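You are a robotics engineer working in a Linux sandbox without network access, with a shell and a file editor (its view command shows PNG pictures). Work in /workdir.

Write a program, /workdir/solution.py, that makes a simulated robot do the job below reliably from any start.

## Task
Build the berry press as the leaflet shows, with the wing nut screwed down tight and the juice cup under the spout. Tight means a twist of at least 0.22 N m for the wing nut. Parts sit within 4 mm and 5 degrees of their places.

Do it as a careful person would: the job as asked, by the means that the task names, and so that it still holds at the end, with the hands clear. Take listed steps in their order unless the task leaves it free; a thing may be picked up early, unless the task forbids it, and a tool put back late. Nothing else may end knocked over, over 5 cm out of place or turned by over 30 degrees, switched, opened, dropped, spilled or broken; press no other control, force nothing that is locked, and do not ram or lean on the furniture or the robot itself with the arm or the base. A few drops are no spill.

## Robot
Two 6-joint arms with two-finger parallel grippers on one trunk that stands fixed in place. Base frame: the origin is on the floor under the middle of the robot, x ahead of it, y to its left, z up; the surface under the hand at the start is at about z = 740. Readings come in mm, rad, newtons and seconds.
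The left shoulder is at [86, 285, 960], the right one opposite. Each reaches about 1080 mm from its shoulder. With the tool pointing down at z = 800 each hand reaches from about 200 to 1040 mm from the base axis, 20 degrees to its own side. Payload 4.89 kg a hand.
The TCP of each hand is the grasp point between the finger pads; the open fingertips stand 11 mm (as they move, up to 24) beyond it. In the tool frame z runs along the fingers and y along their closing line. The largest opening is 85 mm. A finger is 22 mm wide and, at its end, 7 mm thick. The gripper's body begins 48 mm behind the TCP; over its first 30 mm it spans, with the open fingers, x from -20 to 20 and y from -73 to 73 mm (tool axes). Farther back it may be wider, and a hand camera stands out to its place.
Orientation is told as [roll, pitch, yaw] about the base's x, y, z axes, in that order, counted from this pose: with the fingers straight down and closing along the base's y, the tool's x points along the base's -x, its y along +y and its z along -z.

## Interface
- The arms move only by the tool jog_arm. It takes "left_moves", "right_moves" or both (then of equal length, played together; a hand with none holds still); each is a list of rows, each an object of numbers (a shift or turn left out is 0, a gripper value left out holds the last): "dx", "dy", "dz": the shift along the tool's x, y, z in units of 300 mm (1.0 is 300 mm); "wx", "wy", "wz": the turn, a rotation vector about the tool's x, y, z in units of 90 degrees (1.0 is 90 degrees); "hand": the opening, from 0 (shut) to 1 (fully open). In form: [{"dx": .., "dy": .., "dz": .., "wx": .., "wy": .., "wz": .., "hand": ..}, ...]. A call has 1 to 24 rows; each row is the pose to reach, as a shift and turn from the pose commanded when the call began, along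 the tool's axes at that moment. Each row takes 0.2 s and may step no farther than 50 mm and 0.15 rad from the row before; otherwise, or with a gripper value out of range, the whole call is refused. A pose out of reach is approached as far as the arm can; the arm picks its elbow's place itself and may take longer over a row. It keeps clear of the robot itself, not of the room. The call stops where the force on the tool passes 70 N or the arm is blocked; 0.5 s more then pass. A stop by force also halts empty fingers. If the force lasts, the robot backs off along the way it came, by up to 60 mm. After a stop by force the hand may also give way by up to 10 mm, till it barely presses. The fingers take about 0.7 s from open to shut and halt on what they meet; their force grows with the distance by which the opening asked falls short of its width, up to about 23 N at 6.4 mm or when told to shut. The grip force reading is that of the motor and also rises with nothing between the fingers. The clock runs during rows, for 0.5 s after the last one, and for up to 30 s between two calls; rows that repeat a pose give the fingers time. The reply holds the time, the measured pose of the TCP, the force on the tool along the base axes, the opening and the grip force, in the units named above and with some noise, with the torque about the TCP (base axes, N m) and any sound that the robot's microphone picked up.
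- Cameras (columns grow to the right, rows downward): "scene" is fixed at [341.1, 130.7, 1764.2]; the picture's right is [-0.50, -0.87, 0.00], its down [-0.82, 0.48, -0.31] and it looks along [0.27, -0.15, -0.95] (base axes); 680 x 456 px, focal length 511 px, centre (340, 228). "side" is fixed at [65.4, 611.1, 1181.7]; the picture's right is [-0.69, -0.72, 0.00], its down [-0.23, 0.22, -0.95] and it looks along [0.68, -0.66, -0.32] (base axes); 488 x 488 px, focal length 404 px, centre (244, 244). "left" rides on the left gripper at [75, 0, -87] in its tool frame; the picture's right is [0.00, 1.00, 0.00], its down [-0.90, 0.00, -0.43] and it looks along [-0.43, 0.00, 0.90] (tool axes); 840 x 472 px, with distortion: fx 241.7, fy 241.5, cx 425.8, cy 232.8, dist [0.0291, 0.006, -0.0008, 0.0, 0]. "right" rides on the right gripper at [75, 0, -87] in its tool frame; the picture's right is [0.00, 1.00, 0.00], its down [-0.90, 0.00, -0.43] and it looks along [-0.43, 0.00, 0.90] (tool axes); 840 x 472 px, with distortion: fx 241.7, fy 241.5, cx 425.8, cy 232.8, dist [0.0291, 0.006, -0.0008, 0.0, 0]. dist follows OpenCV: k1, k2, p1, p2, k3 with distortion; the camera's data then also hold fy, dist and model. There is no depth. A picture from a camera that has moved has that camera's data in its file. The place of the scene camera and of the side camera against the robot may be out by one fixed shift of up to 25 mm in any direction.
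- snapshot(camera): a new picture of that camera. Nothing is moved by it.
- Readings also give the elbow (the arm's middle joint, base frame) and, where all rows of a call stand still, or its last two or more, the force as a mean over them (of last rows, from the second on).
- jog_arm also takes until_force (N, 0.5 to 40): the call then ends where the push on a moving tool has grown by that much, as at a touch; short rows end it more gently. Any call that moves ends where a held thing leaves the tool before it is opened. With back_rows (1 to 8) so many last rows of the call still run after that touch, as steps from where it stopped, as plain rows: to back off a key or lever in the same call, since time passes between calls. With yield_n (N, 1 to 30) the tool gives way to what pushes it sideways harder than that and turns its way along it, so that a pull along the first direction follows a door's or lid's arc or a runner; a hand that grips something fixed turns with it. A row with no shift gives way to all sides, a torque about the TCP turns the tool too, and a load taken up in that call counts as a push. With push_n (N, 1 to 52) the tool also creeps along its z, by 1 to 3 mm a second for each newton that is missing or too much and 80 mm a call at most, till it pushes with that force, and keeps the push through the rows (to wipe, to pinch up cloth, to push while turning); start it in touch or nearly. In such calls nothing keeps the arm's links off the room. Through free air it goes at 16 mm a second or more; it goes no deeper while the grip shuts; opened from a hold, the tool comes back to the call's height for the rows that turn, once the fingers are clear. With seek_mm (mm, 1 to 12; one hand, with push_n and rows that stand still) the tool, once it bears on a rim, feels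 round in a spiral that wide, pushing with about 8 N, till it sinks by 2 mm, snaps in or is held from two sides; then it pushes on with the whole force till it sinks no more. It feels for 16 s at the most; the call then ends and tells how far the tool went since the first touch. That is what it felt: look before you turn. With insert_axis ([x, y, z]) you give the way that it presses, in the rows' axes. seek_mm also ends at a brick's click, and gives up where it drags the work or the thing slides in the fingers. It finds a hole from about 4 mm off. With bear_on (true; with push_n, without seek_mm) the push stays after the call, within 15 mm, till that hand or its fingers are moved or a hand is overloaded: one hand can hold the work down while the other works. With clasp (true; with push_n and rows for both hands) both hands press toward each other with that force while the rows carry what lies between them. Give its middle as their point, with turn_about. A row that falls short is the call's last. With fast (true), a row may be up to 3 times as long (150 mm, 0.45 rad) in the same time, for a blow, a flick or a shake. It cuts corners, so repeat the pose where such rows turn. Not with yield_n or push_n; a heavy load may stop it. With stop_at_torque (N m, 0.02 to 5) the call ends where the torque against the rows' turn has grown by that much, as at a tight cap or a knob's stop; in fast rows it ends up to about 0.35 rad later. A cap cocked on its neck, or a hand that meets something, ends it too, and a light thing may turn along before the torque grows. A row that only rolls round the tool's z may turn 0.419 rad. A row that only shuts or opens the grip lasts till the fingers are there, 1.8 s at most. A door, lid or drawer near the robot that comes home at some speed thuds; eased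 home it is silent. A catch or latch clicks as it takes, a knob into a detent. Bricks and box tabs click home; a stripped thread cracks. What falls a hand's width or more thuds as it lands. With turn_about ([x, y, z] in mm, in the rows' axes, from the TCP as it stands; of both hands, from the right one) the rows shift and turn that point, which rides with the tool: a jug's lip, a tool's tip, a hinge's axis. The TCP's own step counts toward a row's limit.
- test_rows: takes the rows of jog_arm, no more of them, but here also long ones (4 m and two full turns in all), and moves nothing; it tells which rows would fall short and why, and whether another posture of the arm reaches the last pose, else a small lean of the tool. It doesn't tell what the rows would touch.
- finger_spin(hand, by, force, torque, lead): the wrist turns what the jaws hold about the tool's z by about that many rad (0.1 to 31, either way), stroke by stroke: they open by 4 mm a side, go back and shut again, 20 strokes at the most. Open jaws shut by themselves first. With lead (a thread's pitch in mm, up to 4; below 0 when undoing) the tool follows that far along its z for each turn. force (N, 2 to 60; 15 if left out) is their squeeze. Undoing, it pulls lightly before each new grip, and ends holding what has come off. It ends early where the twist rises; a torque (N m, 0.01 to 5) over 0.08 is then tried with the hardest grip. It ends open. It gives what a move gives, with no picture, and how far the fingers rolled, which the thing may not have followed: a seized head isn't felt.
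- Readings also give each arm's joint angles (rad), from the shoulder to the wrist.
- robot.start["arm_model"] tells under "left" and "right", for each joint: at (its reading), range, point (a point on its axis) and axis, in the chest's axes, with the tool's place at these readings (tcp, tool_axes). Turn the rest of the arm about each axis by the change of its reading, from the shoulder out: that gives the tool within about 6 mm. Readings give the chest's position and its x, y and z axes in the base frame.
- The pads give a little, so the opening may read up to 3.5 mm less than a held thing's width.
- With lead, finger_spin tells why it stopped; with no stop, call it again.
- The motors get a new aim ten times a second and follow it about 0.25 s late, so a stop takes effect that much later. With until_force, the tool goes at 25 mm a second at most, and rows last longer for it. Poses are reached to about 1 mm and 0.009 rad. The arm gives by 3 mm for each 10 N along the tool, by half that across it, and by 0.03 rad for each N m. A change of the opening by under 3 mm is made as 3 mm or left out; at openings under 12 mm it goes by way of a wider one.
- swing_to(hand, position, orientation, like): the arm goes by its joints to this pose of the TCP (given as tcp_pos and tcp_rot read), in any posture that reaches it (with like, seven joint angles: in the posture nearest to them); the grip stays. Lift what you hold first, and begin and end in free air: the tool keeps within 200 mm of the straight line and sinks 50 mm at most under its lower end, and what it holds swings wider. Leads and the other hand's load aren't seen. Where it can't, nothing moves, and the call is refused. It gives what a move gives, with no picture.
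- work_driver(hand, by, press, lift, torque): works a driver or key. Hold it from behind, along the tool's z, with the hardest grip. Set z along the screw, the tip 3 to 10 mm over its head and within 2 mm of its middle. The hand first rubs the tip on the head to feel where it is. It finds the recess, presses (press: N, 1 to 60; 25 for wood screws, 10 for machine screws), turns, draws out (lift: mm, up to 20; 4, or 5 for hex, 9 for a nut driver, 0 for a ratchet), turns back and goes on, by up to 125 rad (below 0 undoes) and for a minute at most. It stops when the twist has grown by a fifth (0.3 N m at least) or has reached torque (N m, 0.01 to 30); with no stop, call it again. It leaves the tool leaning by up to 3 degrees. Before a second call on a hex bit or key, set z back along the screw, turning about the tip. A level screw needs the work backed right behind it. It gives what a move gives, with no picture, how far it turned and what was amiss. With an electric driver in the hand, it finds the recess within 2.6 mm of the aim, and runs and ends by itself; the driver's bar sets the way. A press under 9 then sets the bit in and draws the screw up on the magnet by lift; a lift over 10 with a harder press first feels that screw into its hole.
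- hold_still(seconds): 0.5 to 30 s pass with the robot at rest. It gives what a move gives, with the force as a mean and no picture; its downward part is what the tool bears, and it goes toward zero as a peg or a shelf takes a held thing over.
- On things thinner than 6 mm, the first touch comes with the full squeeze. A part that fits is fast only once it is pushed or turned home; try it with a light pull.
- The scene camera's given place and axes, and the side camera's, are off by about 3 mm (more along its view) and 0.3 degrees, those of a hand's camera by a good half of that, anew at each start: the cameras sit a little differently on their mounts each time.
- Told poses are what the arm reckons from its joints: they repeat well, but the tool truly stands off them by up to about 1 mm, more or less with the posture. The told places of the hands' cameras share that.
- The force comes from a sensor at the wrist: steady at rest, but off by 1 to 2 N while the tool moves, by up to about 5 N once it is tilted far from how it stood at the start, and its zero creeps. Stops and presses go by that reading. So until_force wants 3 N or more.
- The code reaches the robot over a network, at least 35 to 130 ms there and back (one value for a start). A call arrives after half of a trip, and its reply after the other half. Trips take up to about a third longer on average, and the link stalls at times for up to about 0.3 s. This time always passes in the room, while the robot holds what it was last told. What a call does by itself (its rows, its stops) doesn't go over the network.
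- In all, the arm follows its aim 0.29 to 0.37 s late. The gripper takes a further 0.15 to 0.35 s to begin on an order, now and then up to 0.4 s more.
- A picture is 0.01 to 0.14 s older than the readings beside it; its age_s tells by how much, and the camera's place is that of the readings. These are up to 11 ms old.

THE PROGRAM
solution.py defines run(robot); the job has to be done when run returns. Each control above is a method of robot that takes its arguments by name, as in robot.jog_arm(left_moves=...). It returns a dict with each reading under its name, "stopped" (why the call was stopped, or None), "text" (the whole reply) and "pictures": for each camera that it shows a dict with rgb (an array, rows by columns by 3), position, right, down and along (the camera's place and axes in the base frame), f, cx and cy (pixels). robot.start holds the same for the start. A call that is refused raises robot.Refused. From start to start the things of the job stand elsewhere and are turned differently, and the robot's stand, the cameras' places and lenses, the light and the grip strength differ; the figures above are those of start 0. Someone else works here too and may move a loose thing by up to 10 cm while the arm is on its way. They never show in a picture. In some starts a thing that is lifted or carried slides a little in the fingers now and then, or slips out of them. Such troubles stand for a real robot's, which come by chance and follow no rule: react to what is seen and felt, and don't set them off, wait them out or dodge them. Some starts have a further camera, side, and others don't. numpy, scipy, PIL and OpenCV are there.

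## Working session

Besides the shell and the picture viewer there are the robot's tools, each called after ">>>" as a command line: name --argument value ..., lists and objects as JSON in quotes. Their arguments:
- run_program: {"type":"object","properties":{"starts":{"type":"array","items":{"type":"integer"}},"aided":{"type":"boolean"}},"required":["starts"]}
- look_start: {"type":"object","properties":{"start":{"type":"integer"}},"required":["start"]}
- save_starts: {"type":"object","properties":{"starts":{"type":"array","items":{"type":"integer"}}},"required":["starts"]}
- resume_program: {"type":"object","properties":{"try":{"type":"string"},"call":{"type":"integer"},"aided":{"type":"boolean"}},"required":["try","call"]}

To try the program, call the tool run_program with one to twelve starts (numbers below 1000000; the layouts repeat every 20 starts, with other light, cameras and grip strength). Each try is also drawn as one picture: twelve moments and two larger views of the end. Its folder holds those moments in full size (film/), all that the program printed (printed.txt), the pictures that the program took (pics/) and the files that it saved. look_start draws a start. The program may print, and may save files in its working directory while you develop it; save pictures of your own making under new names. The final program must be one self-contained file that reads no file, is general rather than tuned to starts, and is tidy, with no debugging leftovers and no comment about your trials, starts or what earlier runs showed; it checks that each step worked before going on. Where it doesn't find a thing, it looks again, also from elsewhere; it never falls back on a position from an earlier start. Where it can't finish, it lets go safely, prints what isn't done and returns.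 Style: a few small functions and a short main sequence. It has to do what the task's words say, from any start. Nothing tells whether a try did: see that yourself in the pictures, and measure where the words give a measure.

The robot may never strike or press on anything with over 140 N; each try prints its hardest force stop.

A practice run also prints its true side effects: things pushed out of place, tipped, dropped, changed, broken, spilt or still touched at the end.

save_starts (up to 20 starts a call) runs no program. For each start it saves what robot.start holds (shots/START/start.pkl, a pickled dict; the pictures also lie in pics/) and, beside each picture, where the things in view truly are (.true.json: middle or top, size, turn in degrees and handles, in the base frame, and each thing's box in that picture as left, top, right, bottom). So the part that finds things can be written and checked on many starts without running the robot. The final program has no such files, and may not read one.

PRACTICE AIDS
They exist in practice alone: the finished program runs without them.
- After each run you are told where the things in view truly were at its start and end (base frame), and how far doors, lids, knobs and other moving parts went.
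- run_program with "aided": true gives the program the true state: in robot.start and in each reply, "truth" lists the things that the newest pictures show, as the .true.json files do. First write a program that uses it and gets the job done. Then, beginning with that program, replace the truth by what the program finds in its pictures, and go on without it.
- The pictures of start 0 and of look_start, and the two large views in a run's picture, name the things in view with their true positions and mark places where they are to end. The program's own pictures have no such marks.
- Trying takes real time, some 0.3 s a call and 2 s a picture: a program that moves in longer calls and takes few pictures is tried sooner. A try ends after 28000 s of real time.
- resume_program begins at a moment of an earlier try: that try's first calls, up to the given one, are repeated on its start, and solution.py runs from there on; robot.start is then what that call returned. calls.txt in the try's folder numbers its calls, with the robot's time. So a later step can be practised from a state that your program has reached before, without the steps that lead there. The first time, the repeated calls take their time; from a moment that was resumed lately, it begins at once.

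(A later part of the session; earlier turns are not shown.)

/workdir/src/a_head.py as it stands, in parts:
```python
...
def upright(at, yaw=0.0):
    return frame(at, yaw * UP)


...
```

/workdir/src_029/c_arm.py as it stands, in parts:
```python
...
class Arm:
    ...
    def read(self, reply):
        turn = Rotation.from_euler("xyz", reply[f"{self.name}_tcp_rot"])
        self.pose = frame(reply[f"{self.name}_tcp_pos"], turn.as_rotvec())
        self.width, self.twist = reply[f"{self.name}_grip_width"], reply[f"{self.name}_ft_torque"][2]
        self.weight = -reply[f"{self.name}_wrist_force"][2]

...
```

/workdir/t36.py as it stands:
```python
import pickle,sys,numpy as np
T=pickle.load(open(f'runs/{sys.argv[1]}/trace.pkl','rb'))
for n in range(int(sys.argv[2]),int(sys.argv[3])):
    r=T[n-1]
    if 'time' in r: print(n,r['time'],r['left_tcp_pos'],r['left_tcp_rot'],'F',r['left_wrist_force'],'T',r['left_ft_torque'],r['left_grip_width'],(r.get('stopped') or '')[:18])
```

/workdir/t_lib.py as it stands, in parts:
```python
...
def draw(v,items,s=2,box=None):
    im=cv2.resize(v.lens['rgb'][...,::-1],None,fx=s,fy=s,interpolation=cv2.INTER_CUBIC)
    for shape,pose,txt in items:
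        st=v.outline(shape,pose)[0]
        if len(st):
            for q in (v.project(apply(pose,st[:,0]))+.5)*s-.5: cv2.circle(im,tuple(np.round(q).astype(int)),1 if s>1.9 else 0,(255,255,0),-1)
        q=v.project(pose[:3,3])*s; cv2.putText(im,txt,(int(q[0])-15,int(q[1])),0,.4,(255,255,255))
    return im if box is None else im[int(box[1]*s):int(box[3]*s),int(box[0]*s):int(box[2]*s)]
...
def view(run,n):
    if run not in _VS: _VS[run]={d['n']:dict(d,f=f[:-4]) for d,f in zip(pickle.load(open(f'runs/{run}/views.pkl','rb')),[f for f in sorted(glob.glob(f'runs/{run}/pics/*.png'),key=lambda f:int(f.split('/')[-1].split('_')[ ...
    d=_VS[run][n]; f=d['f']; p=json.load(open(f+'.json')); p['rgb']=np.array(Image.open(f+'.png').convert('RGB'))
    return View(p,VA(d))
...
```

>>> run_program --starts '[152,136,137,138,139,140,141,142,143,144,145,146]'

```text
start 152: the program ran to its end; ended at 1634 s after 856 calls; force stops 0; side effects: none; picture: runs/030_start152/film.png
truly, at the start (base frame, mm): press base middle [860.0, 70.0, 858.0], turned -77.0 degrees; stave middle [782.0, 409.0, 807.0], turned -89.0 degrees; stave middle [783.0, 364.0, 807.0], turned -89.0 degrees; stave middle [784.0, 319.0, 807.0], turned -89.0 degrees; stave middle [786.0, 274.0, 807.0], turned -89.0 degrees; stave middle [857.0, 411.0, 807.0], turned -89.0 degrees; stave middle [858.0, 366.0, 807.0], turned -89.0 degrees; stave middle [859.0, 321.0, 807.0], turned -89.0 degrees; stave middle [861.0, 276.0, 807.0], turned -89.0 degrees; stave middle [932.0, 413.0, 807.0], turned -89.0 degrees; stave middle [933.0, 368.0, 807.0], turned -89.0 degrees; stave middle [934.0, 323.0, 807.0], turned -89.0 degrees; stave middle [935.0, 278.0, 807.0], turned -89.0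 degrees; hoop middle [934.0, -180.0, 761.0], turned -90.0 degrees; pressing board middle [797.0, -162.0, 769.0], turned -90.0 degrees; spacer block middle [977.0, -302.0, 766.0], turned -90.0 degrees
truly, at the end (base frame, mm): press base middle [871.0, 50.0, 858.0], turned -76.0 degrees; stave middle [900.0, 46.0, 857.0], turned -46.0 degrees; stave middle [807.0, 72.0, 857.0], turned -166.0 degrees; stave middle [901.0, 125.0, 857.0], turned -136.0 degrees; stave middle [847.0, 140.0, 857.0], turned -76.0 degrees; stave middle [846.0, 32.0, 857.0], turned -106.0 degrees; stave middle [915.0, 71.0, 857.0], turned -16.0 degrees; stave middle [807.0, 101.0, 857.0], turned -16.0 degrees; stave middle [876.0, 140.0, 857.0], turned -106.0 degrees; stave middle [750.0, 8.0, 751.0], turned 30.0 degrees; stave middle [821.0, 47.0, 857.0], turned -136.0 degrees; stave middle [915.0, 100.0, 857.0], turned -166.0 degrees; stave middle [822.0, 126.0, 857.0], turned -46.0 degrees; hoop middle [934.0, -180.0, 761.0], turned -90.0 degrees; pressing board middle [862.0, 86.0, 841.0], turned -71.0 degrees; spacer block middle [977.0, -302.0, 766.0], turned -90.0 degrees
463 Trouble: the press is not where it was
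597 Trouble: the press is not where it was
655 Trouble: the fallen stave is not in sight
706 Trouble: the fallen stave is not in sight
757 Trouble: the fallen stave is not in sight
757 Trouble: no stave is left in the rack
993 Trouble: the press is not where it was
1132 Trouble: the press is not where it was
1269 Trouble: the press is not where it was
1328 Trouble: the fallen stave is not in sight
1459 Trouble: the press is not where it was
1604 Trouble: the press is not where it was
1634 Not done: stave 12, hoop, spacer 1, spacer 2, spacer 3, washer, wing nut, tightening the nut, juice cup
sim 1634.0 real 2971

start 136: the program ran to its end; ended at 909 s after 514 calls; force stops 0; side effects: none; picture: runs/030_start136/film.png
truly, at the start (base frame, mm): press base middle [648.0, 128.0, 858.0], turned -87.0 degrees; stave middle [537.0, 458.0, 807.0], turned -90.0 degrees; stave middle [537.0, 413.0, 807.0], turned -90.0 degrees; stave middle [537.0, 368.0, 807.0], turned -90.0 degrees; stave middle [537.0, 323.0, 807.0], turned -90.0 degrees; stave middle [612.0, 458.0, 807.0], turned -90.0 degrees; stave middle [612.0, 413.0, 807.0], turned -90.0 degrees; stave middle [612.0, 368.0, 807.0], turned -90.0 degrees; stave middle [612.0, 323.0, 807.0], turned -90.0 degrees; stave middle [687.0, 458.0, 807.0], turned -90.0 degrees; stave middle [687.0, 413.0, 807.0], turned -90.0 degrees; stave middle [687.0, 368.0, 807.0], turned -90.0 degrees; stave middle [687.0, 323.0, 807.0], turned -90.0 degrees; hoop middle [703.0, -124.0, 761.0], turned 12.0 degrees; pressing board middle [547.0, -112.0, 769.0], turned -90.0 degrees; spacer block middle [701.0, -349.0, 754.0], turned -48.0 degrees
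truly, at the end (base frame, mm): press base middle [649.0, 128.0, 858.0], turned -87.0 degrees; stave middle [677.0, 118.0, 857.0], turned -57.0 degrees; stave middle [591.0, 163.0, 857.0], turned -177.0 degrees; stave middle [694.0, 196.0, 857.0], turned -147.0 degrees; stave middle [644.0, 221.0, 857.0], turned -86.0 degrees; stave middle [621.0, 116.0, 857.0], turned -118.0 degrees; stave middle [696.0, 140.0, 857.0], turned -27.0 degrees; stave middle [598.0, 190.0, 857.0], turned -27.0 degrees; stave middle [672.0, 215.0, 857.0], turned -118.0 degrees; stave middle [650.0, 109.0, 857.0], turned -87.0 degrees; stave middle [600.0, 135.0, 857.0], turned -147.0 degrees; stave middle [703.0, 168.0, 857.0], turned -177.0 degrees; stave middle [617.0, 212.0, 857.0], turned -57.0 degrees; hoop middle [648.0, 164.0, 906.0], turned 28.0 degrees; pressing board middle [647.0, 164.0, 841.0], turned -75.0 degrees; spacer block middle [648.0, 165.0, 900.0], turned -1.0 degrees
909 The press is built.
sim 909.0 real 1975

start 137: the program ran to its end; ended at 1001 s after 554 calls; force stops 0; side effects: none; picture: runs/030_start137/film.png
truly, at the start (base frame, mm): press base middle [793.0, 135.0, 858.0], turned -89.0 degrees; stave middle [687.0, 458.0, 807.0], turned -90.0 degrees; stave middle [687.0, 413.0, 807.0], turned -90.0 degrees; stave middle [687.0, 368.0, 807.0], turned -90.0 degrees; stave middle [687.0, 323.0, 807.0], turned -90.0 degrees; stave middle [762.0, 458.0, 807.0], turned -90.0 degrees; stave middle [762.0, 413.0, 807.0], turned -90.0 degrees; stave middle [762.0, 368.0, 807.0], turned -90.0 degrees; stave middle [762.0, 323.0, 807.0], turned -90.0 degrees; stave middle [837.0, 458.0, 807.0], turned -90.0 degrees; stave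 middle [837.0, 413.0, 807.0], turned -90.0 degrees; stave middle [837.0, 368.0, 807.0], turned -90.0 degrees; stave middle [837.0, 323.0, 807.0], turned -90.0 degrees; hoop middle [862.0, -130.0, 761.0], turned 87.0 degrees; pressing board middle [706.0, -114.0, 769.0], turned -91.0 degrees; spacer block middle [907.0, -287.0, 766.0], turned 147.0 degrees
truly, at the end (base frame, mm): press base middle [794.0, 135.0, 858.0], turned -89.0 degrees; stave middle [821.0, 125.0, 857.0], turned -59.0 degrees; stave middle [737.0, 171.0, 857.0], turned -178.0 degrees; stave middle [841.0, 202.0, 857.0], turned -149.0 degrees; stave middle [791.0, 228.0, 857.0], turned -89.0 degrees; stave middle [766.0, 124.0, 857.0], turned -119.0 degrees; stave middle [842.0, 146.0, 857.0], turned -29.0 degrees; stave middle [744.0, 200.0, 857.0], turned -29.0 degrees; stave middle [820.0, 222.0, 857.0], turned -120.0 degrees; stave middle [794.0, 117.0, 857.0], turned -89.0 degrees; stave middle [745.0, 144.0, 857.0], turned -149.0 degrees; stave middle [849.0, 174.0, 857.0], turned -179.0 degrees; stave middle [764.0, 221.0, 857.0], turned -59.0 degrees; hoop middle [792.0, 172.0, 905.0], turned 110.0 degrees; pressing board middle [792.0, 173.0, 841.0], turned -83.0 degrees; spacer block middle [793.0, 172.0, 872.0], turned 176.0 degrees
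1001 The press is built.
sim 1001.1 real 2142

start 138: the program ran to its end; ended at 948 s after 517 calls; force stops 0; side effects: none; picture: runs/030_start138/film.png
truly, at the start (base frame, mm): press base middle [671.0, 194.0, 858.0], turned -87.0 degrees; stave middle [587.0, 508.0, 807.0], turned -90.0 degrees; stave middle [587.0, 463.0, 807.0], turned -90.0 degrees; stave middle [587.0, 418.0, 807.0], turned -90.0 degrees; stave middle [587.0, 373.0, 807.0], turned -90.0 degrees; stave middle [662.0, 508.0, 807.0], turned -90.0 degrees; stave middle [662.0, 463.0, 807.0], turned -90.0 degrees; stave middle [662.0, 418.0, 807.0], turned -90.0 degrees; stave middle [662.0, 373.0, 807.0], turned -90.0 degrees; stave middle [737.0, 508.0, 807.0], turned -90.0 degrees; stave middle [737.0, 463.0, 807.0], turned -90.0 degrees; stave middle [737.0, 418.0, 807.0], turned -90.0 degrees; stave middle [737.0, 373.0, 807.0], turned -90.0 degrees; hoop middle [734.0, -80.0, 761.0], turned -90.0 degrees; pressing board middle [597.0, -62.0, 769.0], turned -90.0 degrees; spacer block middle [800.0, -191.0, 766.0], turned -156.0 degrees
truly, at the end (base frame, mm): press base middle [671.0, 194.0, 858.0], turned -87.0 degrees; stave middle [699.0, 185.0, 857.0], turned -57.0 degrees; stave middle [613.0, 229.0, 857.0], turned -178.0 degrees; stave middle [716.0, 262.0, 857.0], turned -147.0 degrees; stave middle [666.0, 287.0, 857.0], turned -89.0 degrees; stave middle [643.0, 182.0, 857.0], turned -117.0 degrees; stave middle [719.0, 206.0, 857.0], turned -27.0 degrees; stave middle [620.0, 257.0, 857.0], turned -27.0 degrees; stave middle [694.0, 281.0, 857.0], turned -117.0 degrees; stave middle [672.0, 176.0, 857.0], turned -87.0 degrees;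 stave middle [622.0, 201.0, 857.0], turned -147.0 degrees; stave middle [725.0, 234.0, 857.0], turned -177.0 degrees; stave middle [639.0, 278.0, 857.0], turned -57.0 degrees; hoop middle [669.0, 232.0, 905.0], turned -89.0 degrees; pressing board middle [668.0, 232.0, 841.0], turned -73.0 degrees; spacer block middle [668.0, 231.0, 872.0], turned -131.0 degrees
448 Trouble: the hoop is no longer where it was seen
948 The press is built.
sim 947.9 real 1985

start 139: the program ran to its end; ended at 1366 s after 688 calls; force stops 0; side effects: none; picture: runs/030_start139/film.png
truly, at the start (base frame, mm): press base middle [812.0, 158.0, 858.0], turned -92.0 degrees; stave middle [766.0, 508.0, 807.0], turned -90.0 degrees; stave middle [766.0, 463.0, 807.0], turned -90.0 degrees; stave middle [766.0, 418.0, 807.0], turned -90.0 degrees; stave middle [766.0, 373.0, 807.0], turned -90.0 degrees; stave middle [841.0, 509.0, 807.0], turned -90.0 degrees; stave middle [841.0, 464.0, 807.0], turned -90.0 degrees; stave middle [841.0, 419.0, 807.0], turned -90.0 degrees; stave middle [841.0, 374.0, 807.0], turned -90.0 degrees; stave middle [916.0, 509.0, 807.0], turned -90.0 degrees; stave middle [916.0, 464.0, 807.0], turned -90.0 degrees; stave middle [916.0, 419.0, 807.0], turned -90.0 degrees; stave middle [916.0, 374.0, 807.0], turned -90.0 degrees; hoop middle [884.0, -80.0, 761.0], turned -90.0 degrees; pressing board middle [747.0, -62.0, 769.0], turned -90.0 degrees; spacer block middle [761.0, -283.0, 754.0], turned -96.0 degrees
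truly, at the end (base frame, mm): press base middle [812.0, 158.0, 858.0], turned -92.0 degrees; stave middle [839.0, 146.0, 857.0], turned -63.0 degrees; stave middle [757.0, 198.0, 857.0], turned -2.0 degrees; stave middle [863.0, 221.0, 857.0], turned -153.0 degrees; stave middle [816.0, 252.0, 857.0], turned -93.0 degrees; stave middle [783.0, 148.0, 857.0], turned -123.0 degrees; stave middle [860.0, 166.0, 857.0], turned -32.0 degrees; stave middle [766.0, 225.0, 857.0], turned -33.0 degrees; stave middle [843.0, 243.0, 857.0], turned -123.0 degrees; stave middle [811.0, 139.0, 857.0], turned -93.0 degrees; stave middle [764.0, 170.0, 857.0], turned -152.0 degrees; stave middle [870.0, 193.0, 857.0], turned -2.0 degrees; stave middle [788.0, 245.0, 857.0], turned -62.0 degrees; hoop middle [813.0, 196.0, 905.0], turned -51.0 degrees; pressing board middle [813.0, 195.0, 841.0], turned -81.0 degrees; spacer block middle [814.0, 196.0, 872.0], turned -39.0 degrees
463 Trouble: the hoop is no longer where it was seen
730 Trouble: the press is not where it was
940 Trouble: no wing nut is in sight
948 Trouble: the press is not where it was
1151 Trouble: no wing nut is in sight
1366 The press is built.
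sim 1366.3 real 2894

start 140: the program ran to its end; ended at 998 s after 548 calls; force stops 0; side effects: none; picture: runs/030_start140/film.png
truly, at the start (base frame, mm): press base middle [729.0, 88.0, 858.0], turned -89.0 degrees; stave middle [637.0, 408.0, 807.0], turned -90.0 degrees; stave middle [637.0, 362.0, 807.0], turned -90.0 degrees; stave middle [637.0, 317.0, 807.0], turned -90.0 degrees; stave middle [637.0, 272.0, 807.0], turned -90.0 degrees; stave middle [712.0, 408.0, 807.0], turned -90.0 degrees; stave middle [712.0, 362.0, 807.0], turned -90.0 degrees; stave middle [712.0, 317.0, 807.0], turned -90.0 degrees; stave middle [712.0, 272.0, 807.0], turned -90.0 degrees; stave middle [787.0, 408.0, 807.0], turned -90.0 degrees; stave middle [787.0, 362.0, 807.0], turned -90.0 degrees; stave middle [787.0, 317.0, 807.0], turned -90.0 degrees; stave middle [787.0, 272.0, 807.0], turned -90.0 degrees; hoop middle [784.0, -180.0, 761.0], turned -90.0 degrees; pressing board middle [647.0, -162.0, 769.0], turned -90.0 degrees; spacer block middle [599.0, -284.0, 766.0], turned -165.0 degrees
truly, at the end (base frame, mm): press base middle [729.0, 88.0, 858.0], turned -90.0 degrees; stave middle [757.0, 78.0, 857.0], turned -60.0 degrees; stave middle [673.0, 125.0, 857.0], turned -180.0 degrees; stave middle [777.0, 154.0, 857.0], turned -150.0 degrees; stave middle [728.0, 181.0, 857.0], turned -90.0 degrees; stave middle [701.0, 77.0, 857.0], turned -119.0 degrees; stave middle [777.0, 98.0, 857.0], turned -29.0 degrees; stave middle [680.0, 153.0, 857.0], turned -29.0 degrees; stave middle [756.0, 173.0, 857.0], turned -120.0 degrees; stave middle [729.0, 70.0, 857.0], turned -90.0 degrees; stave middle [681.0, 97.0, 857.0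], turned -149.0 degrees; stave middle [785.0, 126.0, 857.0], turned 180.0 degrees; stave middle [701.0, 173.0, 857.0], turned -60.0 degrees; hoop middle [727.0, 125.0, 906.0], turned -64.0 degrees; pressing board middle [728.0, 125.0, 841.0], turned -80.0 degrees; spacer block middle [730.0, 125.0, 900.0], turned -140.0 degrees
922 Trouble: the cup met something on its way in
998 The press is built.
sim 997.6 real 2173

start 141: the program ran to its end; ended at 1198 s after 639 calls; force stops 0; side effects: none; picture: runs/030_start141/film.png
truly, at the start (base frame, mm): press base middle [845.0, 226.0, 858.0], turned -100.0 degrees; stave middle [737.0, 558.0, 807.0], turned -90.0 degrees; stave middle [737.0, 513.0, 807.0], turned -90.0 degrees; stave middle [737.0, 468.0, 807.0], turned -90.0 degrees; stave middle [737.0, 423.0, 807.0], turned -90.0 degrees; stave middle [812.0, 558.0, 807.0], turned -90.0 degrees; stave middle [812.0, 513.0, 807.0], turned -90.0 degrees; stave middle [812.0, 468.0, 807.0], turned -90.0 degrees; stave middle [812.0, 423.0, 807.0], turned -90.0 degrees; stave middle [887.0, 558.0, 807.0], turned -90.0 degrees; stave middle [887.0, 513.0, 807.0], turned -90.0 degrees; stave middle [887.0, 468.0, 807.0], turned -90.0 degrees; stave middle [887.0, 423.0, 807.0], turned -90.0 degrees; hoop middle [884.0, -30.0, 761.0], turned -90.0 degrees; pressing board middle [747.0, -12.0, 769.0], turned -90.0 degrees; spacer block middle [920.0, -242.0, 754.0], turned 144.0 degrees
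truly, at the end (base frame, mm): press base middle [846.0, 226.0, 858.0], turned -100.0 degrees; stave middle [871.0, 210.0, 857.0], turned -71.0 degrees; stave middle [797.0, 273.0, 857.0], turned -10.0 degrees; stave middle [904.0, 282.0, 857.0], turned -160.0 degrees; stave middle [862.0, 318.0, 857.0], turned -100.0 degrees; stave middle [816.0, 220.0, 857.0], turned -130.0 degrees; stave middle [895.0, 227.0, 857.0], turned -41.0 degrees; stave middle [810.0, 299.0, 857.0], turned -40.0 degrees; stave middle [888.0, 306.0, 857.0], turned -131.0 degrees; stave middle [842.0, 209.0, 857.0], turned -100.0 degrees; stave middle [800.0, 244.0, 857.0], turned -160.0 degrees; stave middle [907.0, 253.0, 857.0], turned -10.0 degrees; stave middle [833.0, 315.0, 857.0], turned -70.0 degrees; hoop middle [853.0, 263.0, 906.0], turned -27.0 degrees; pressing board middle [853.0, 263.0, 841.0], turned -75.0 degrees; spacer block middle [853.0, 263.0, 872.0], turned 145.0 degrees
1198 The press is built.
sim 1198.3 real 2431

start 142: the program ran to its end; ended at 1030 s after 565 calls; force stops 0; side effects: none; picture: runs/030_start142/film.png
truly, at the start (base frame, mm): press base middle [775.0, 77.0, 858.0], turned -80.0 degrees; stave middle [701.0, 408.0, 807.0], turned -90.0 degrees; stave middle [701.0, 363.0, 807.0], turned -90.0 degrees; stave middle [701.0, 318.0, 807.0], turned -90.0 degrees; stave middle [702.0, 273.0, 807.0], turned -90.0 degrees; stave middle [776.0, 408.0, 807.0], turned -90.0 degrees; stave middle [776.0, 363.0, 807.0], turned -90.0 degrees; stave middle [776.0, 318.0, 807.0], turned -90.0 degrees; stave middle [777.0, 273.0, 807.0], turned -90.0 degrees; stave middle [851.0, 408.0, 807.0], turned -90.0 degrees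; stave middle [851.0, 363.0, 807.0], turned -90.0 degrees; stave middle [851.0, 318.0, 807.0], turned -90.0 degrees; stave middle [852.0, 273.0, 807.0], turned -90.0 degrees; hoop middle [834.0, -180.0, 761.0], turned -90.0 degrees; pressing board middle [697.0, -162.0, 769.0], turned -90.0 degrees; spacer block middle [810.0, -369.0, 754.0], turned 110.0 degrees
truly, at the end (base frame, mm): press base middle [775.0, 77.0, 858.0], turned -80.0 degrees; stave middle [804.0, 71.0, 857.0], turned -50.0 degrees; stave middle [713.0, 104.0, 857.0], turned -170.0 degrees; stave middle [811.0, 150.0, 857.0], turned -140.0 degrees; stave middle [759.0, 168.0, 857.0], turned -80.0 degrees; stave middle [749.0, 61.0, 857.0], turned -110.0 degrees; stave middle [821.0, 94.0, 857.0], turned -20.0 degrees; stave middle [716.0, 133.0, 857.0], turned -20.0 degrees; stave middle [788.0, 166.0, 857.0], turned -110.0 degrees; stave middle [778.0, 59.0, 857.0], turned 99.0 degrees; stave middle [725.0, 77.0, 857.0], turned -141.0 degrees; stave middle [823.0, 123.0, 857.0], turned -170.0 degrees; stave middle [732.0, 156.0, 857.0], turned -50.0 degrees; hoop middle [769.0, 114.0, 905.0], turned -98.0 degrees; pressing board middle [768.0, 114.0, 841.0], turned -68.0 degrees; spacer block middle [769.0, 113.0, 872.0], turned -172.0 degrees
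430 Trouble: the part slipped out of the fingers
1030 The press is built.
sim 1029.5 real 2219

start 143: the program ran to its end; ended at 2388 s after 1093 calls; force stops 0; side effects: none; picture: runs/030_start143/film.png
truly, at the start (base frame, mm): press base middle [620.0, 89.0, 858.0], turned -90.0 degrees; stave middle [537.0, 408.0, 807.0], turned -90.0 degrees; stave middle [537.0, 362.0, 807.0], turned -90.0 degrees; stave middle [537.0, 317.0, 807.0], turned -90.0 degrees; stave middle [537.0, 272.0, 807.0], turned -90.0 degrees; stave middle [612.0, 408.0, 807.0], turned -90.0 degrees; stave middle [612.0, 362.0, 807.0], turned -90.0 degrees; stave middle [612.0, 317.0, 807.0], turned -90.0 degrees; stave middle [612.0, 272.0, 807.0], turned -90.0 degrees; stave middle [687.0, 408.0, 807.0], turned -90.0 degrees; stave middle [687.0, 362.0, 807.0], turned -90.0 degrees; stave middle [687.0, 317.0, 807.0], turned -90.0 degrees; stave middle [687.0, 272.0, 807.0], turned -90.0 degrees; hoop middle [697.0, -180.0, 761.0], turned -74.0 degrees; pressing board middle [547.0, -162.0, 769.0], turned -90.0 degrees; spacer block middle [742.0, -326.0, 766.0], turned -70.0 degrees
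truly, at the end (base frame, mm): press base middle [620.0, 89.0, 858.0], turned -90.0 degrees; stave middle [571.0, 99.0, 857.0], turned -150.0 degrees; stave middle [497.0, 284.0, 807.0], turned -58.0 degrees; stave middle [668.0, 155.0, 857.0], turned -151.0 degrees; stave middle [620.0, 183.0, 857.0], turned -90.0 degrees; stave middle [648.0, 78.0, 857.0], turned -60.0 degrees; stave middle [564.0, 127.0, 857.0], turned 0.0 degrees; stave middle [571.0, 155.0, 857.0], turned -30.0 degrees; stave middle [648.0, 176.0, 857.0], turned -120.0 degrees; stave middle [592.0, 79.0, 857.0], turned -120.0 degrees; stave middle [668.0, 99.0, 857.0], turned -30.0 degrees; stave middle [676.0, 127.0, 857.0], turned 0.0 degrees; stave middle [592.0, 175.0, 857.0], turned -61.0 degrees; hoop middle [697.0, -180.0, 761.0], turned -74.0 degrees; pressing board middle [620.0, 127.0, 841.0], turned -76.0 degrees; spacer block middle [742.0, -326.0, 766.0], turned -70.0 degrees
263 Trouble: the part slipped out of the fingers
290 Trouble: the fallen stave is not in sight
343 Trouble: the fallen stave is not in sight
393 Trouble: the fallen stave is not in sight
472 Trouble: the fallen stave is not in sight
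522 Trouble: the fallen stave is not in sight
571 Trouble: the fallen stave is not in sight
651 Trouble: the fallen stave is not in sight
701 Trouble: the fallen stave is not in sight
752 Trouble: the fallen stave is not in sight
830 Trouble: the fallen stave is not in sight
880 Trouble: the fallen stave is not in sight
929 Trouble: the fallen stave is not in sight
1010 Trouble: the fallen stave is not in sight
1060 Trouble: the fallen stave is not in sight
1112 Trouble: the fallen stave is not in sight
1187 Trouble: the fallen stave is not in sight
1235 Trouble: the fallen stave is not in sight
1284 Trouble: the fallen stave is not in sight
1284 Trouble: no stave is left in the rack
1333 Trouble: the fallen stave is not in sight
1384 Trouble: the fallen stave is not in sight
1434 Trouble: the fallen stave is not in sight
1434 Trouble: no stave is left in the rack
1484 Trouble: the fallen stave is not in sight
1535 Trouble: the fallen stave is not in sight
1587 Trouble: the fallen stave is not in sight
1587 Trouble: no stave is left in the rack
1638 Trouble: the fallen stave is not in sight
1688 Trouble: the fallen stave is not in sight
1740 Trouble: the fallen stave is not in sight
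1740 Trouble: no stave is left in the rack
1793 Trouble: the fallen stave is not in sight
1845 Trouble: the fallen stave is not in sight
1897 Trouble: the fallen stave is not in sight
1897 Trouble: no stave is left in the rack
1948 Trouble: the fallen stave is not in sight
1998 Trouble: the fallen stave is not in sight
2049 Trouble: the fallen stave is not in sight
2049 Trouble: no stave is left in the rack
2102 Trouble: the fallen stave is not in sight
2155 Trouble: the fallen stave is not in sight
2208 Trouble: the fallen stave is not in sight
2208 Trouble: no stave is left in the rack
2258 Trouble: the fallen stave is not in sight
2309 Trouble: the fallen stave is not in sight
2360 Trouble: the fallen stave is not in sight
2360 Trouble: no stave is left in the rack
2388 Not done: stave 12, hoop, spacer 1, spacer 2, spacer 3, washer, wing nut, tightening the nut, juice cup
sim 2387.8 real 4873

start 144: the program ran to its end; ended at 963 s after 531 calls; force stops 0; side effects: none; picture: runs/030_start144/film.png
truly, at the start (base frame, mm): press base middle [766.0, 57.0, 858.0], turned -89.0 degrees; stave middle [687.0, 408.0, 807.0], turned -90.0 degrees; stave middle [687.0, 362.0, 807.0], turned -90.0 degrees; stave middle [687.0, 317.0, 807.0], turned -90.0 degrees; stave middle [687.0, 272.0, 807.0], turned -90.0 degrees; stave middle [762.0, 408.0, 807.0], turned -90.0 degrees; stave middle [762.0, 362.0, 807.0], turned -90.0 degrees; stave middle [762.0, 317.0, 807.0], turned -90.0 degrees; stave middle [762.0, 272.0, 807.0], turned -90.0 degrees; stave middle [837.0, 408.0, 807.0], turned -90.0 degrees; stave middle [837.0, 362.0, 807.0], turned -90.0 degrees; stave middle [837.0, 317.0, 807.0], turned -90.0 degrees; stave middle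 [837.0, 272.0, 807.0], turned -90.0 degrees; hoop middle [834.0, -180.0, 761.0], turned -90.0 degrees; pressing board middle [639.0, -171.0, 769.0], turned 21.0 degrees; spacer block middle [877.0, -302.0, 766.0], turned -90.0 degrees
truly, at the end (base frame, mm): press base middle [766.0, 57.0, 858.0], turned -89.0 degrees; stave middle [794.0, 46.0, 857.0], turned -59.0 degrees; stave middle [709.0, 93.0, 857.0], turned -179.0 degrees; stave middle [813.0, 123.0, 857.0], turned -149.0 degrees; stave middle [765.0, 150.0, 857.0], turned -89.0 degrees; stave middle [738.0, 45.0, 857.0], turned -119.0 degrees; stave middle [814.0, 67.0, 857.0], turned -29.0 degrees; stave middle [717.0, 121.0, 857.0], turned -29.0 degrees; stave middle [792.0, 143.0, 857.0], turned -119.0 degrees; stave middle [767.0, 38.0, 857.0], turned -89.0 degrees; stave middle [717.0, 65.0, 857.0], turned -150.0 degrees; stave middle [821.0, 95.0, 857.0], turned -178.0 degrees; stave middle [736.0, 142.0, 857.0], turned -59.0 degrees; hoop middle [765.0, 94.0, 905.0], turned -69.0 degrees; pressing board middle [764.0, 94.0, 841.0], turned 24.0 degrees; spacer block middle [765.0, 94.0, 928.0], turned -70.0 degrees
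512 Trouble: the part slipped out of the fingers
963 The press is built.
sim 962.7 real 2142

start 145: the program ran to its end; ended at 925 s after 518 calls; force stops 0; side effects: none; picture: runs/030_start145/film.png
truly, at the start (base frame, mm): press base middle [597.0, 54.0, 858.0], turned -89.0 degrees; stave middle [549.0, 407.0, 807.0], turned -88.0 degrees; stave middle [551.0, 362.0, 807.0], turned -88.0 degrees; stave middle [552.0, 317.0, 807.0], turned -88.0 degrees; stave middle [554.0, 273.0, 807.0], turned -88.0 degrees; stave middle [624.0, 410.0, 807.0], turned -88.0 degrees; stave middle [625.0, 365.0, 807.0], turned -88.0 degrees; stave middle [627.0, 320.0, 807.0], turned -88.0 degrees; stave middle [629.0, 275.0, 807.0], turned -88.0 degrees; stave middle [699.0, 413.0, 807.0], turned -88.0 degrees; stave middle [700.0, 368.0, 807.0], turned -88.0 degrees; stave middle [702.0, 323.0, 807.0], turned -88.0 degrees; stave middle [703.0, 278.0, 807.0], turned -88.0 degrees; hoop middle [684.0, -180.0, 761.0], turned -90.0 degrees; pressing board middle [547.0, -162.0, 769.0], turned -90.0 degrees; spacer block middle [597.0, -375.0, 754.0], turned -109.0 degrees
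truly, at the end (base frame, mm): press base middle [597.0, 54.0, 858.0], turned -89.0 degrees; stave middle [625.0, 43.0, 857.0], turned -59.0 degrees; stave middle [540.0, 90.0, 857.0], turned -179.0 degrees; stave middle [644.0, 120.0, 857.0], turned -149.0 degrees; stave middle [595.0, 147.0, 857.0], turned -89.0 degrees; stave middle [569.0, 42.0, 857.0], turned -119.0 degrees; stave middle [644.0, 64.0, 857.0], turned -29.0 degrees; stave middle [547.0, 118.0, 857.0], turned -29.0 degrees; stave middle [623.0, 140.0, 857.0], turned -119.0 degrees; stave middle [597.0, 35.0, 857.0], turned -89.0 degrees; stave middle [548.0, 63.0, 857.0], turned -149.0 degrees; stave middle [652.0, 92.0, 857.0], turned -179.0 degrees; stave middle [567.0, 139.0, 857.0], turned -59.0 degrees; hoop middle [596.0, 92.0, 906.0], turned -62.0 degrees; pressing board middle [596.0, 91.0, 841.0], turned -76.0 degrees; spacer block middle [596.0, 92.0, 900.0], turned -106.0 degrees
925 The press is built.
sim 924.7 real 1977

start 146: the program ran to its end; ended at 907 s after 517 calls; force stops 0; side effects: none; picture: runs/030_start146/film.png
truly, at the start (base frame, mm): press base middle [649.0, 111.0, 858.0], turned -94.0 degrees; stave middle [537.0, 458.0, 807.0], turned -90.0 degrees; stave middle [537.0, 413.0, 807.0], turned -90.0 degrees; stave middle [537.0, 368.0, 807.0], turned -90.0 degrees; stave middle [537.0, 323.0, 807.0], turned -90.0 degrees; stave middle [612.0, 458.0, 807.0], turned -90.0 degrees; stave middle [612.0, 413.0, 807.0], turned -90.0 degrees; stave middle [612.0, 368.0, 807.0], turned -90.0 degrees; stave middle [612.0, 323.0, 807.0], turned -90.0 degrees; stave middle [687.0, 458.0, 807.0], turned -90.0 degrees; stave middle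 [687.0, 413.0, 807.0], turned -90.0 degrees; stave middle [687.0, 368.0, 807.0], turned -90.0 degrees; stave middle [687.0, 323.0, 807.0], turned -90.0 degrees; hoop middle [685.0, -138.0, 761.0], turned -90.0 degrees; pressing board middle [548.0, -120.0, 769.0], turned -90.0 degrees; spacer block middle [756.0, -247.0, 766.0], turned -100.0 degrees
truly, at the end (base frame, mm): press base middle [649.0, 111.0, 858.0], turned -94.0 degrees; stave middle [676.0, 99.0, 857.0], turned -64.0 degrees; stave middle [595.0, 152.0, 857.0], turned -2.0 degrees; stave middle [701.0, 173.0, 857.0], turned -154.0 degrees; stave middle [655.0, 204.0, 857.0], turned -94.0 degrees; stave middle [621.0, 102.0, 857.0], turned -124.0 degrees; stave middle [698.0, 117.0, 857.0], turned -34.0 degrees; stave middle [605.0, 179.0, 857.0], turned -32.0 degrees; stave middle [682.0, 195.0, 857.0], turned -125.0 degrees; stave middle [648.0, 93.0, 857.0], turned -94.0 degrees; stave middle [601.0, 124.0, 857.0], turned -152.0 degrees; stave middle [707.0, 145.0, 857.0], turned -4.0 degrees; stave middle [626.0, 199.0, 857.0], turned -64.0 degrees; hoop middle [652.0, 149.0, 905.0], turned -77.0 degrees; pressing board middle [651.0, 148.0, 841.0], turned -76.0 degrees; spacer block middle [651.0, 149.0, 872.0], turned -64.0 degrees
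907 The press is built.
sim 906.8 real 1927
```

```bash
cd /workdir; grep -n "achieve    2" -A16 runs/030_start152/notes.txt | cut -c1-140 | sed 's/stopped in row.*//'; echo ...;  awk '$2>425 && $2<660' runs/030_start152/notes.txt | cut -c1-175 | sed 's/stopped in row \([0-9]*\).*/r\1/; s/(v[0-9 v]*)//'
```

```text
98: 203  333.2 > achieve    2
99- 206  338.9   fit v206 <lambd 0.74 OK [859.2 344.5 752.0 y0.026 t0.000,0.000]
100- 206  338.9   fit v206 stave_ 0.74 OK [860.1 366.7 752.0 y0.007 t0.000,0.000]
101- 209  343.4   take [859.9 367.0 876.6 y0.005 t-0.005,0.003] w 10.0 load [0.6 0.3 -124.6 y0.002 t0.005,-0.003]
102- 213  351.5   fit v213 press_ 0.87 OK [851.3 108.1 740.0 y-1.344 t0.000,0.000]
103- 215  355.4   ! left [899.0, 95.2, 941.0] F [0.4, -1.4, 0.5] w 10.0 
104- 216  356.7   release [898.3 94.7 941.4 y1.279 t-0.014,-0.032]
105- 218  358.4   fit v218 press_ 0.87 OK [851.6 108.1 740.0 y-1.347 t0.000,0.000]
106- 218  358.4   fit v218 stave_ 0.86 OK [905.7 92.0 802.0 y1.274 t0.000,0.000]
107- 218  358.4 ======== True
108- 218  358.4 > achieve    10
109- 221  364.1   fit v221 <lambd 0.72 OK [859.1 344.7 752.0 y0.026 t0.000,0.000]
110- 221  364.1   fit v221 stave_ 0.79 OK [934.1 369.6 752.0 y0.042 t0.000,0.000]
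111- 224  368.8   take [934.4 369.1 870.0 y0.035 t-0.003,-0.007] w 10.0 load [-1.1 0.9 -118.0 y0.007 t0.003,0.007]
112- 227  375.7   fit v227 press_ 0.78 OK [852.8 108.7 740.0 y-1.338 t0.000,0.000]
113- 229  379.4   ! left [811.7, 70.0, 938.9] F [-1.0, -1.1, 0.4] w 10.0 
114- 232  387.3   release [811.0 69.3 933.7 y-0.810 t-0.012,-0.008]
...
 259  431.7   fit v259 press_ 0.79 OK [852.1 108.9 740.0 y-1.342 t0.000,0.000]
 261  435.5   ! left [836.4, 55.2, 939.7] F [-0.5, -0.3, 0.1] w 10.0 r7
 264  442.7   release [836.2 54.1 932.7 y-0.290 t0.002,0.001]
 266  444.6   fit v266 press_ 0.75 OK [851.9 108.7 740.0 y-1.345 t0.000,0.000]
 266  444.6   fit v266 stave_ 0.81 OK [836.2 54.6 802.0 y-0.321 t0.000,0.000]
 266  444.6 ======== True
 266  444.6 > achieve    0
 269  449.9   fit v269 <lambd 0.82 OK [859.0 344.4 752.0 y0.025 t0.000,0.000]
 269  449.9   fit v269 stave_ 0.81 OK [934.2 413.8 752.0 y0.020 t0.000,0.000]
 272  454.5   take [933.9 413.8 870.4 y0.018 t-0.003,0.004] w 10.0 load [0.7 0.4 -118.4 y0.002 t0.003,-0.004]
 276  462.6   fit v276 press_ 0.18 NO [851.8 108.4 740.0 y-1.351 t0.000,0.000]
 276  462.6   fit v276 press_ 0.29 NO [856.7 96.0 740.0 y-1.464 t0.000,0.000]
 276  462.6   PRINT Trouble: the press is not where it was
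 288  485.2   release [933.3 413.6 850.5 y0.016 t-0.007,0.007]
 291  489.5   fit v291 <lambd 0.92 OK [858.5 344.4 752.0 y0.027 t0.000,0.000]
 315  519.3   STRAY <977.7 413.3 775.2 az3.04 el27.2 roll89> 0.67  
 315  519.3   PLAN left w 10 c1 [926.2 418.5 807.6 y-0.123 t-0.075,-0.779] -> <761.9 -11.3 795.0 az0.00 el90.0 roll0> [761.9 -16.5 855.9 y-1.571 t0.314,-0.000]
 322  551.2   take [926.3 418.9 807.7 y-0.120 t-0.080,-0.778] w 10.0 load [31.1 0.0 -112.1 y-0.004 t0.000,-0.318]
 322  551.2   out [0.0, 0.0, 4.0]
 329  569.6   ! left [761.8, -15.7, 857.8] F [0.1, -0.2, 0.7] w 10.0 r11
 330  571.0   release [761.8 -15.7 857.8 y-1.573 t0.316,0.002]
 331  572.7   left as <761.5 -10.4 741.6 az0.76 el89.8 roll136>
 336  584.2   fit v336 stave_ 0.92 OK [762.8 -9.3 740.0 y1.561 t0.000,0.000]
 339  589.2   take [763.6 -9.4 857.7 y1.562 t-0.001,-0.005] w 10.0 load [0.2 1.4 -117.7 y-0.001 t0.005,-0.001]
 343  596.6   fit v343 press_ 0.18 NO [851.2 109.3 740.0 y-1.328 t0.000,0.000]
 343  596.6   fit v343 press_ 0.31 NO [858.6 83.8 740.0 y-1.309 t0.000,0.000]
 343  596.6   PRINT Trouble: the press is not where it was
 355  618.7   release [763.2 -9.4 838.0 y1.562 t-0.002,-0.009]
 359  626.5   fit v359 <lambd 0.96 OK [858.5 344.4 752.0 y0.026 t0.000,0.000]
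 382  654.8   PRINT Trouble: the fallen stave is not in sight
```

```bash
cd /workdir && python3 t36.py 030_start152 272 290 | cut -c1-130; cat > o.py <<'E'
exec(open('t_lib.py').read())
r='030_start152'; ims=[]
for n,p in ((266,upright((851.9,108.7,740),-1.345)),(276,upright((851.8,108.4,740),-1.351)),(343,upright((858.6,83.8,740),-1.309)),(315,upright((858.6,83.8,740),-1.309))):
    ims.append(draw(view(r,n),[(press_shape,p,str(n))],1.2,(150,20,700,400)))
cv2.imwrite('v/o.png',np.vstack([np.hstack(ims[:2]),np.hstack(ims[2:])]))
E
python3 o.py
```

```text
272 454.5 [933.9, 413.8, 870.4] [-0.003, 0.004, 0.018] F [-0.6, -0.2, 0.8] T [0.02, -0.1, -0.01] 10.0 
273 456.2 [934.3, 413.0, 910.4] [-0.003, 0.006, 0.016] F [-0.3, -0.3, -0.9] T [0.05, -0.04, -0.02] 10.0 
274 461.2 [882.2, 46.0, 959.0] [-0.045, -0.064, 0.201] F [-0.3, -0.2, -0.2] T [0.03, -0.03, -0.01] 10.0 
275 462.6 [865.1, 34.8, 959.5] [-0.026, -0.028, 0.225] F [-0.4, -0.3, 0.3] T [0.06, -0.03, -0.01] 10.0 
277 465.7 [849.4, 42.1, 1111.3] [-0.117, -0.145, 0.234] F [-0.8, -0.7, -0.3] T [0.11, -0.08, 0.0] 10.0 
278 470.1 [917.4, 414.1, 1112.3] [-0.009, -0.134, 0.023] F [-0.2, -0.4, 0.0] T [0.07, 0.0, 0.0] 10.0 
279 473.0 [934.2, 414.2, 905.6] [-0.002, -0.003, 0.016] F [-0.4, -0.6, 0.0] T [0.08, -0.04, -0.02] 10.0 
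280 474.2 [933.3, 413.4, 904.9] [-0.002, -0.003, 0.016] F [-0.4, -0.5, 0.1] T [0.07, -0.05, -0.02] 10.0 
281 477.1 [934.2, 413.8, 868.9] [-0.007, 0.005, 0.016] F [-1.0, -0.6, 0.0] T [0.08, -0.14, -0.01] 10.0 
282 478.2 [934.0, 413.9, 865.4] [0.002, 0.009, 0.016] F [-0.5, -0.4, 0.5] T [0.04, -0.05, -0.02] 10.0 
283 479.3 [933.3, 413.6, 862.3] [-0.007, 0.005, 0.016] F [-0.5, -0.1, -0.2] T [0.02, -0.05, -0.01] 10.0 
284 480.5 [934.3, 414.1, 859.5] [-0.002, -0.002, 0.025] F [-0.6, -0.5, 0.2] T [0.07, -0.07, -0.02] 10.0 
285 481.6 [933.5, 413.6, 856.3] [0.002, 0.011, 0.016] F [-0.7, -0.3, 0.3] T [0.06, -0.09, -0.01] 10.0 
286 482.7 [934.2, 414.0, 853.5] [-0.003, -0.002, 0.016] F [-0.3, -0.7, 0.3] T [0.1, -0.04, -0.01] 10.0 
287 483.9 [933.3, 413.6, 850.5] [-0.007, 0.005, 0.015] F [-0.7, -0.4, 0.4] T [0.06, -0.1, -0.01] 10.0 
288 485.2 [933.3, 413.6, 850.5] [-0.007, 0.007, 0.016] F [-0.5, -0.5, 0.2] T [0.07, -0.08, -0.01] 25.6 
289 486.9 [934.3, 413.8, 900.1] [-0.007, 0.005, 0.015] F [-0.4, -0.6, -0.6] T [0.08, -0.06, -0.02] 25.6 
```

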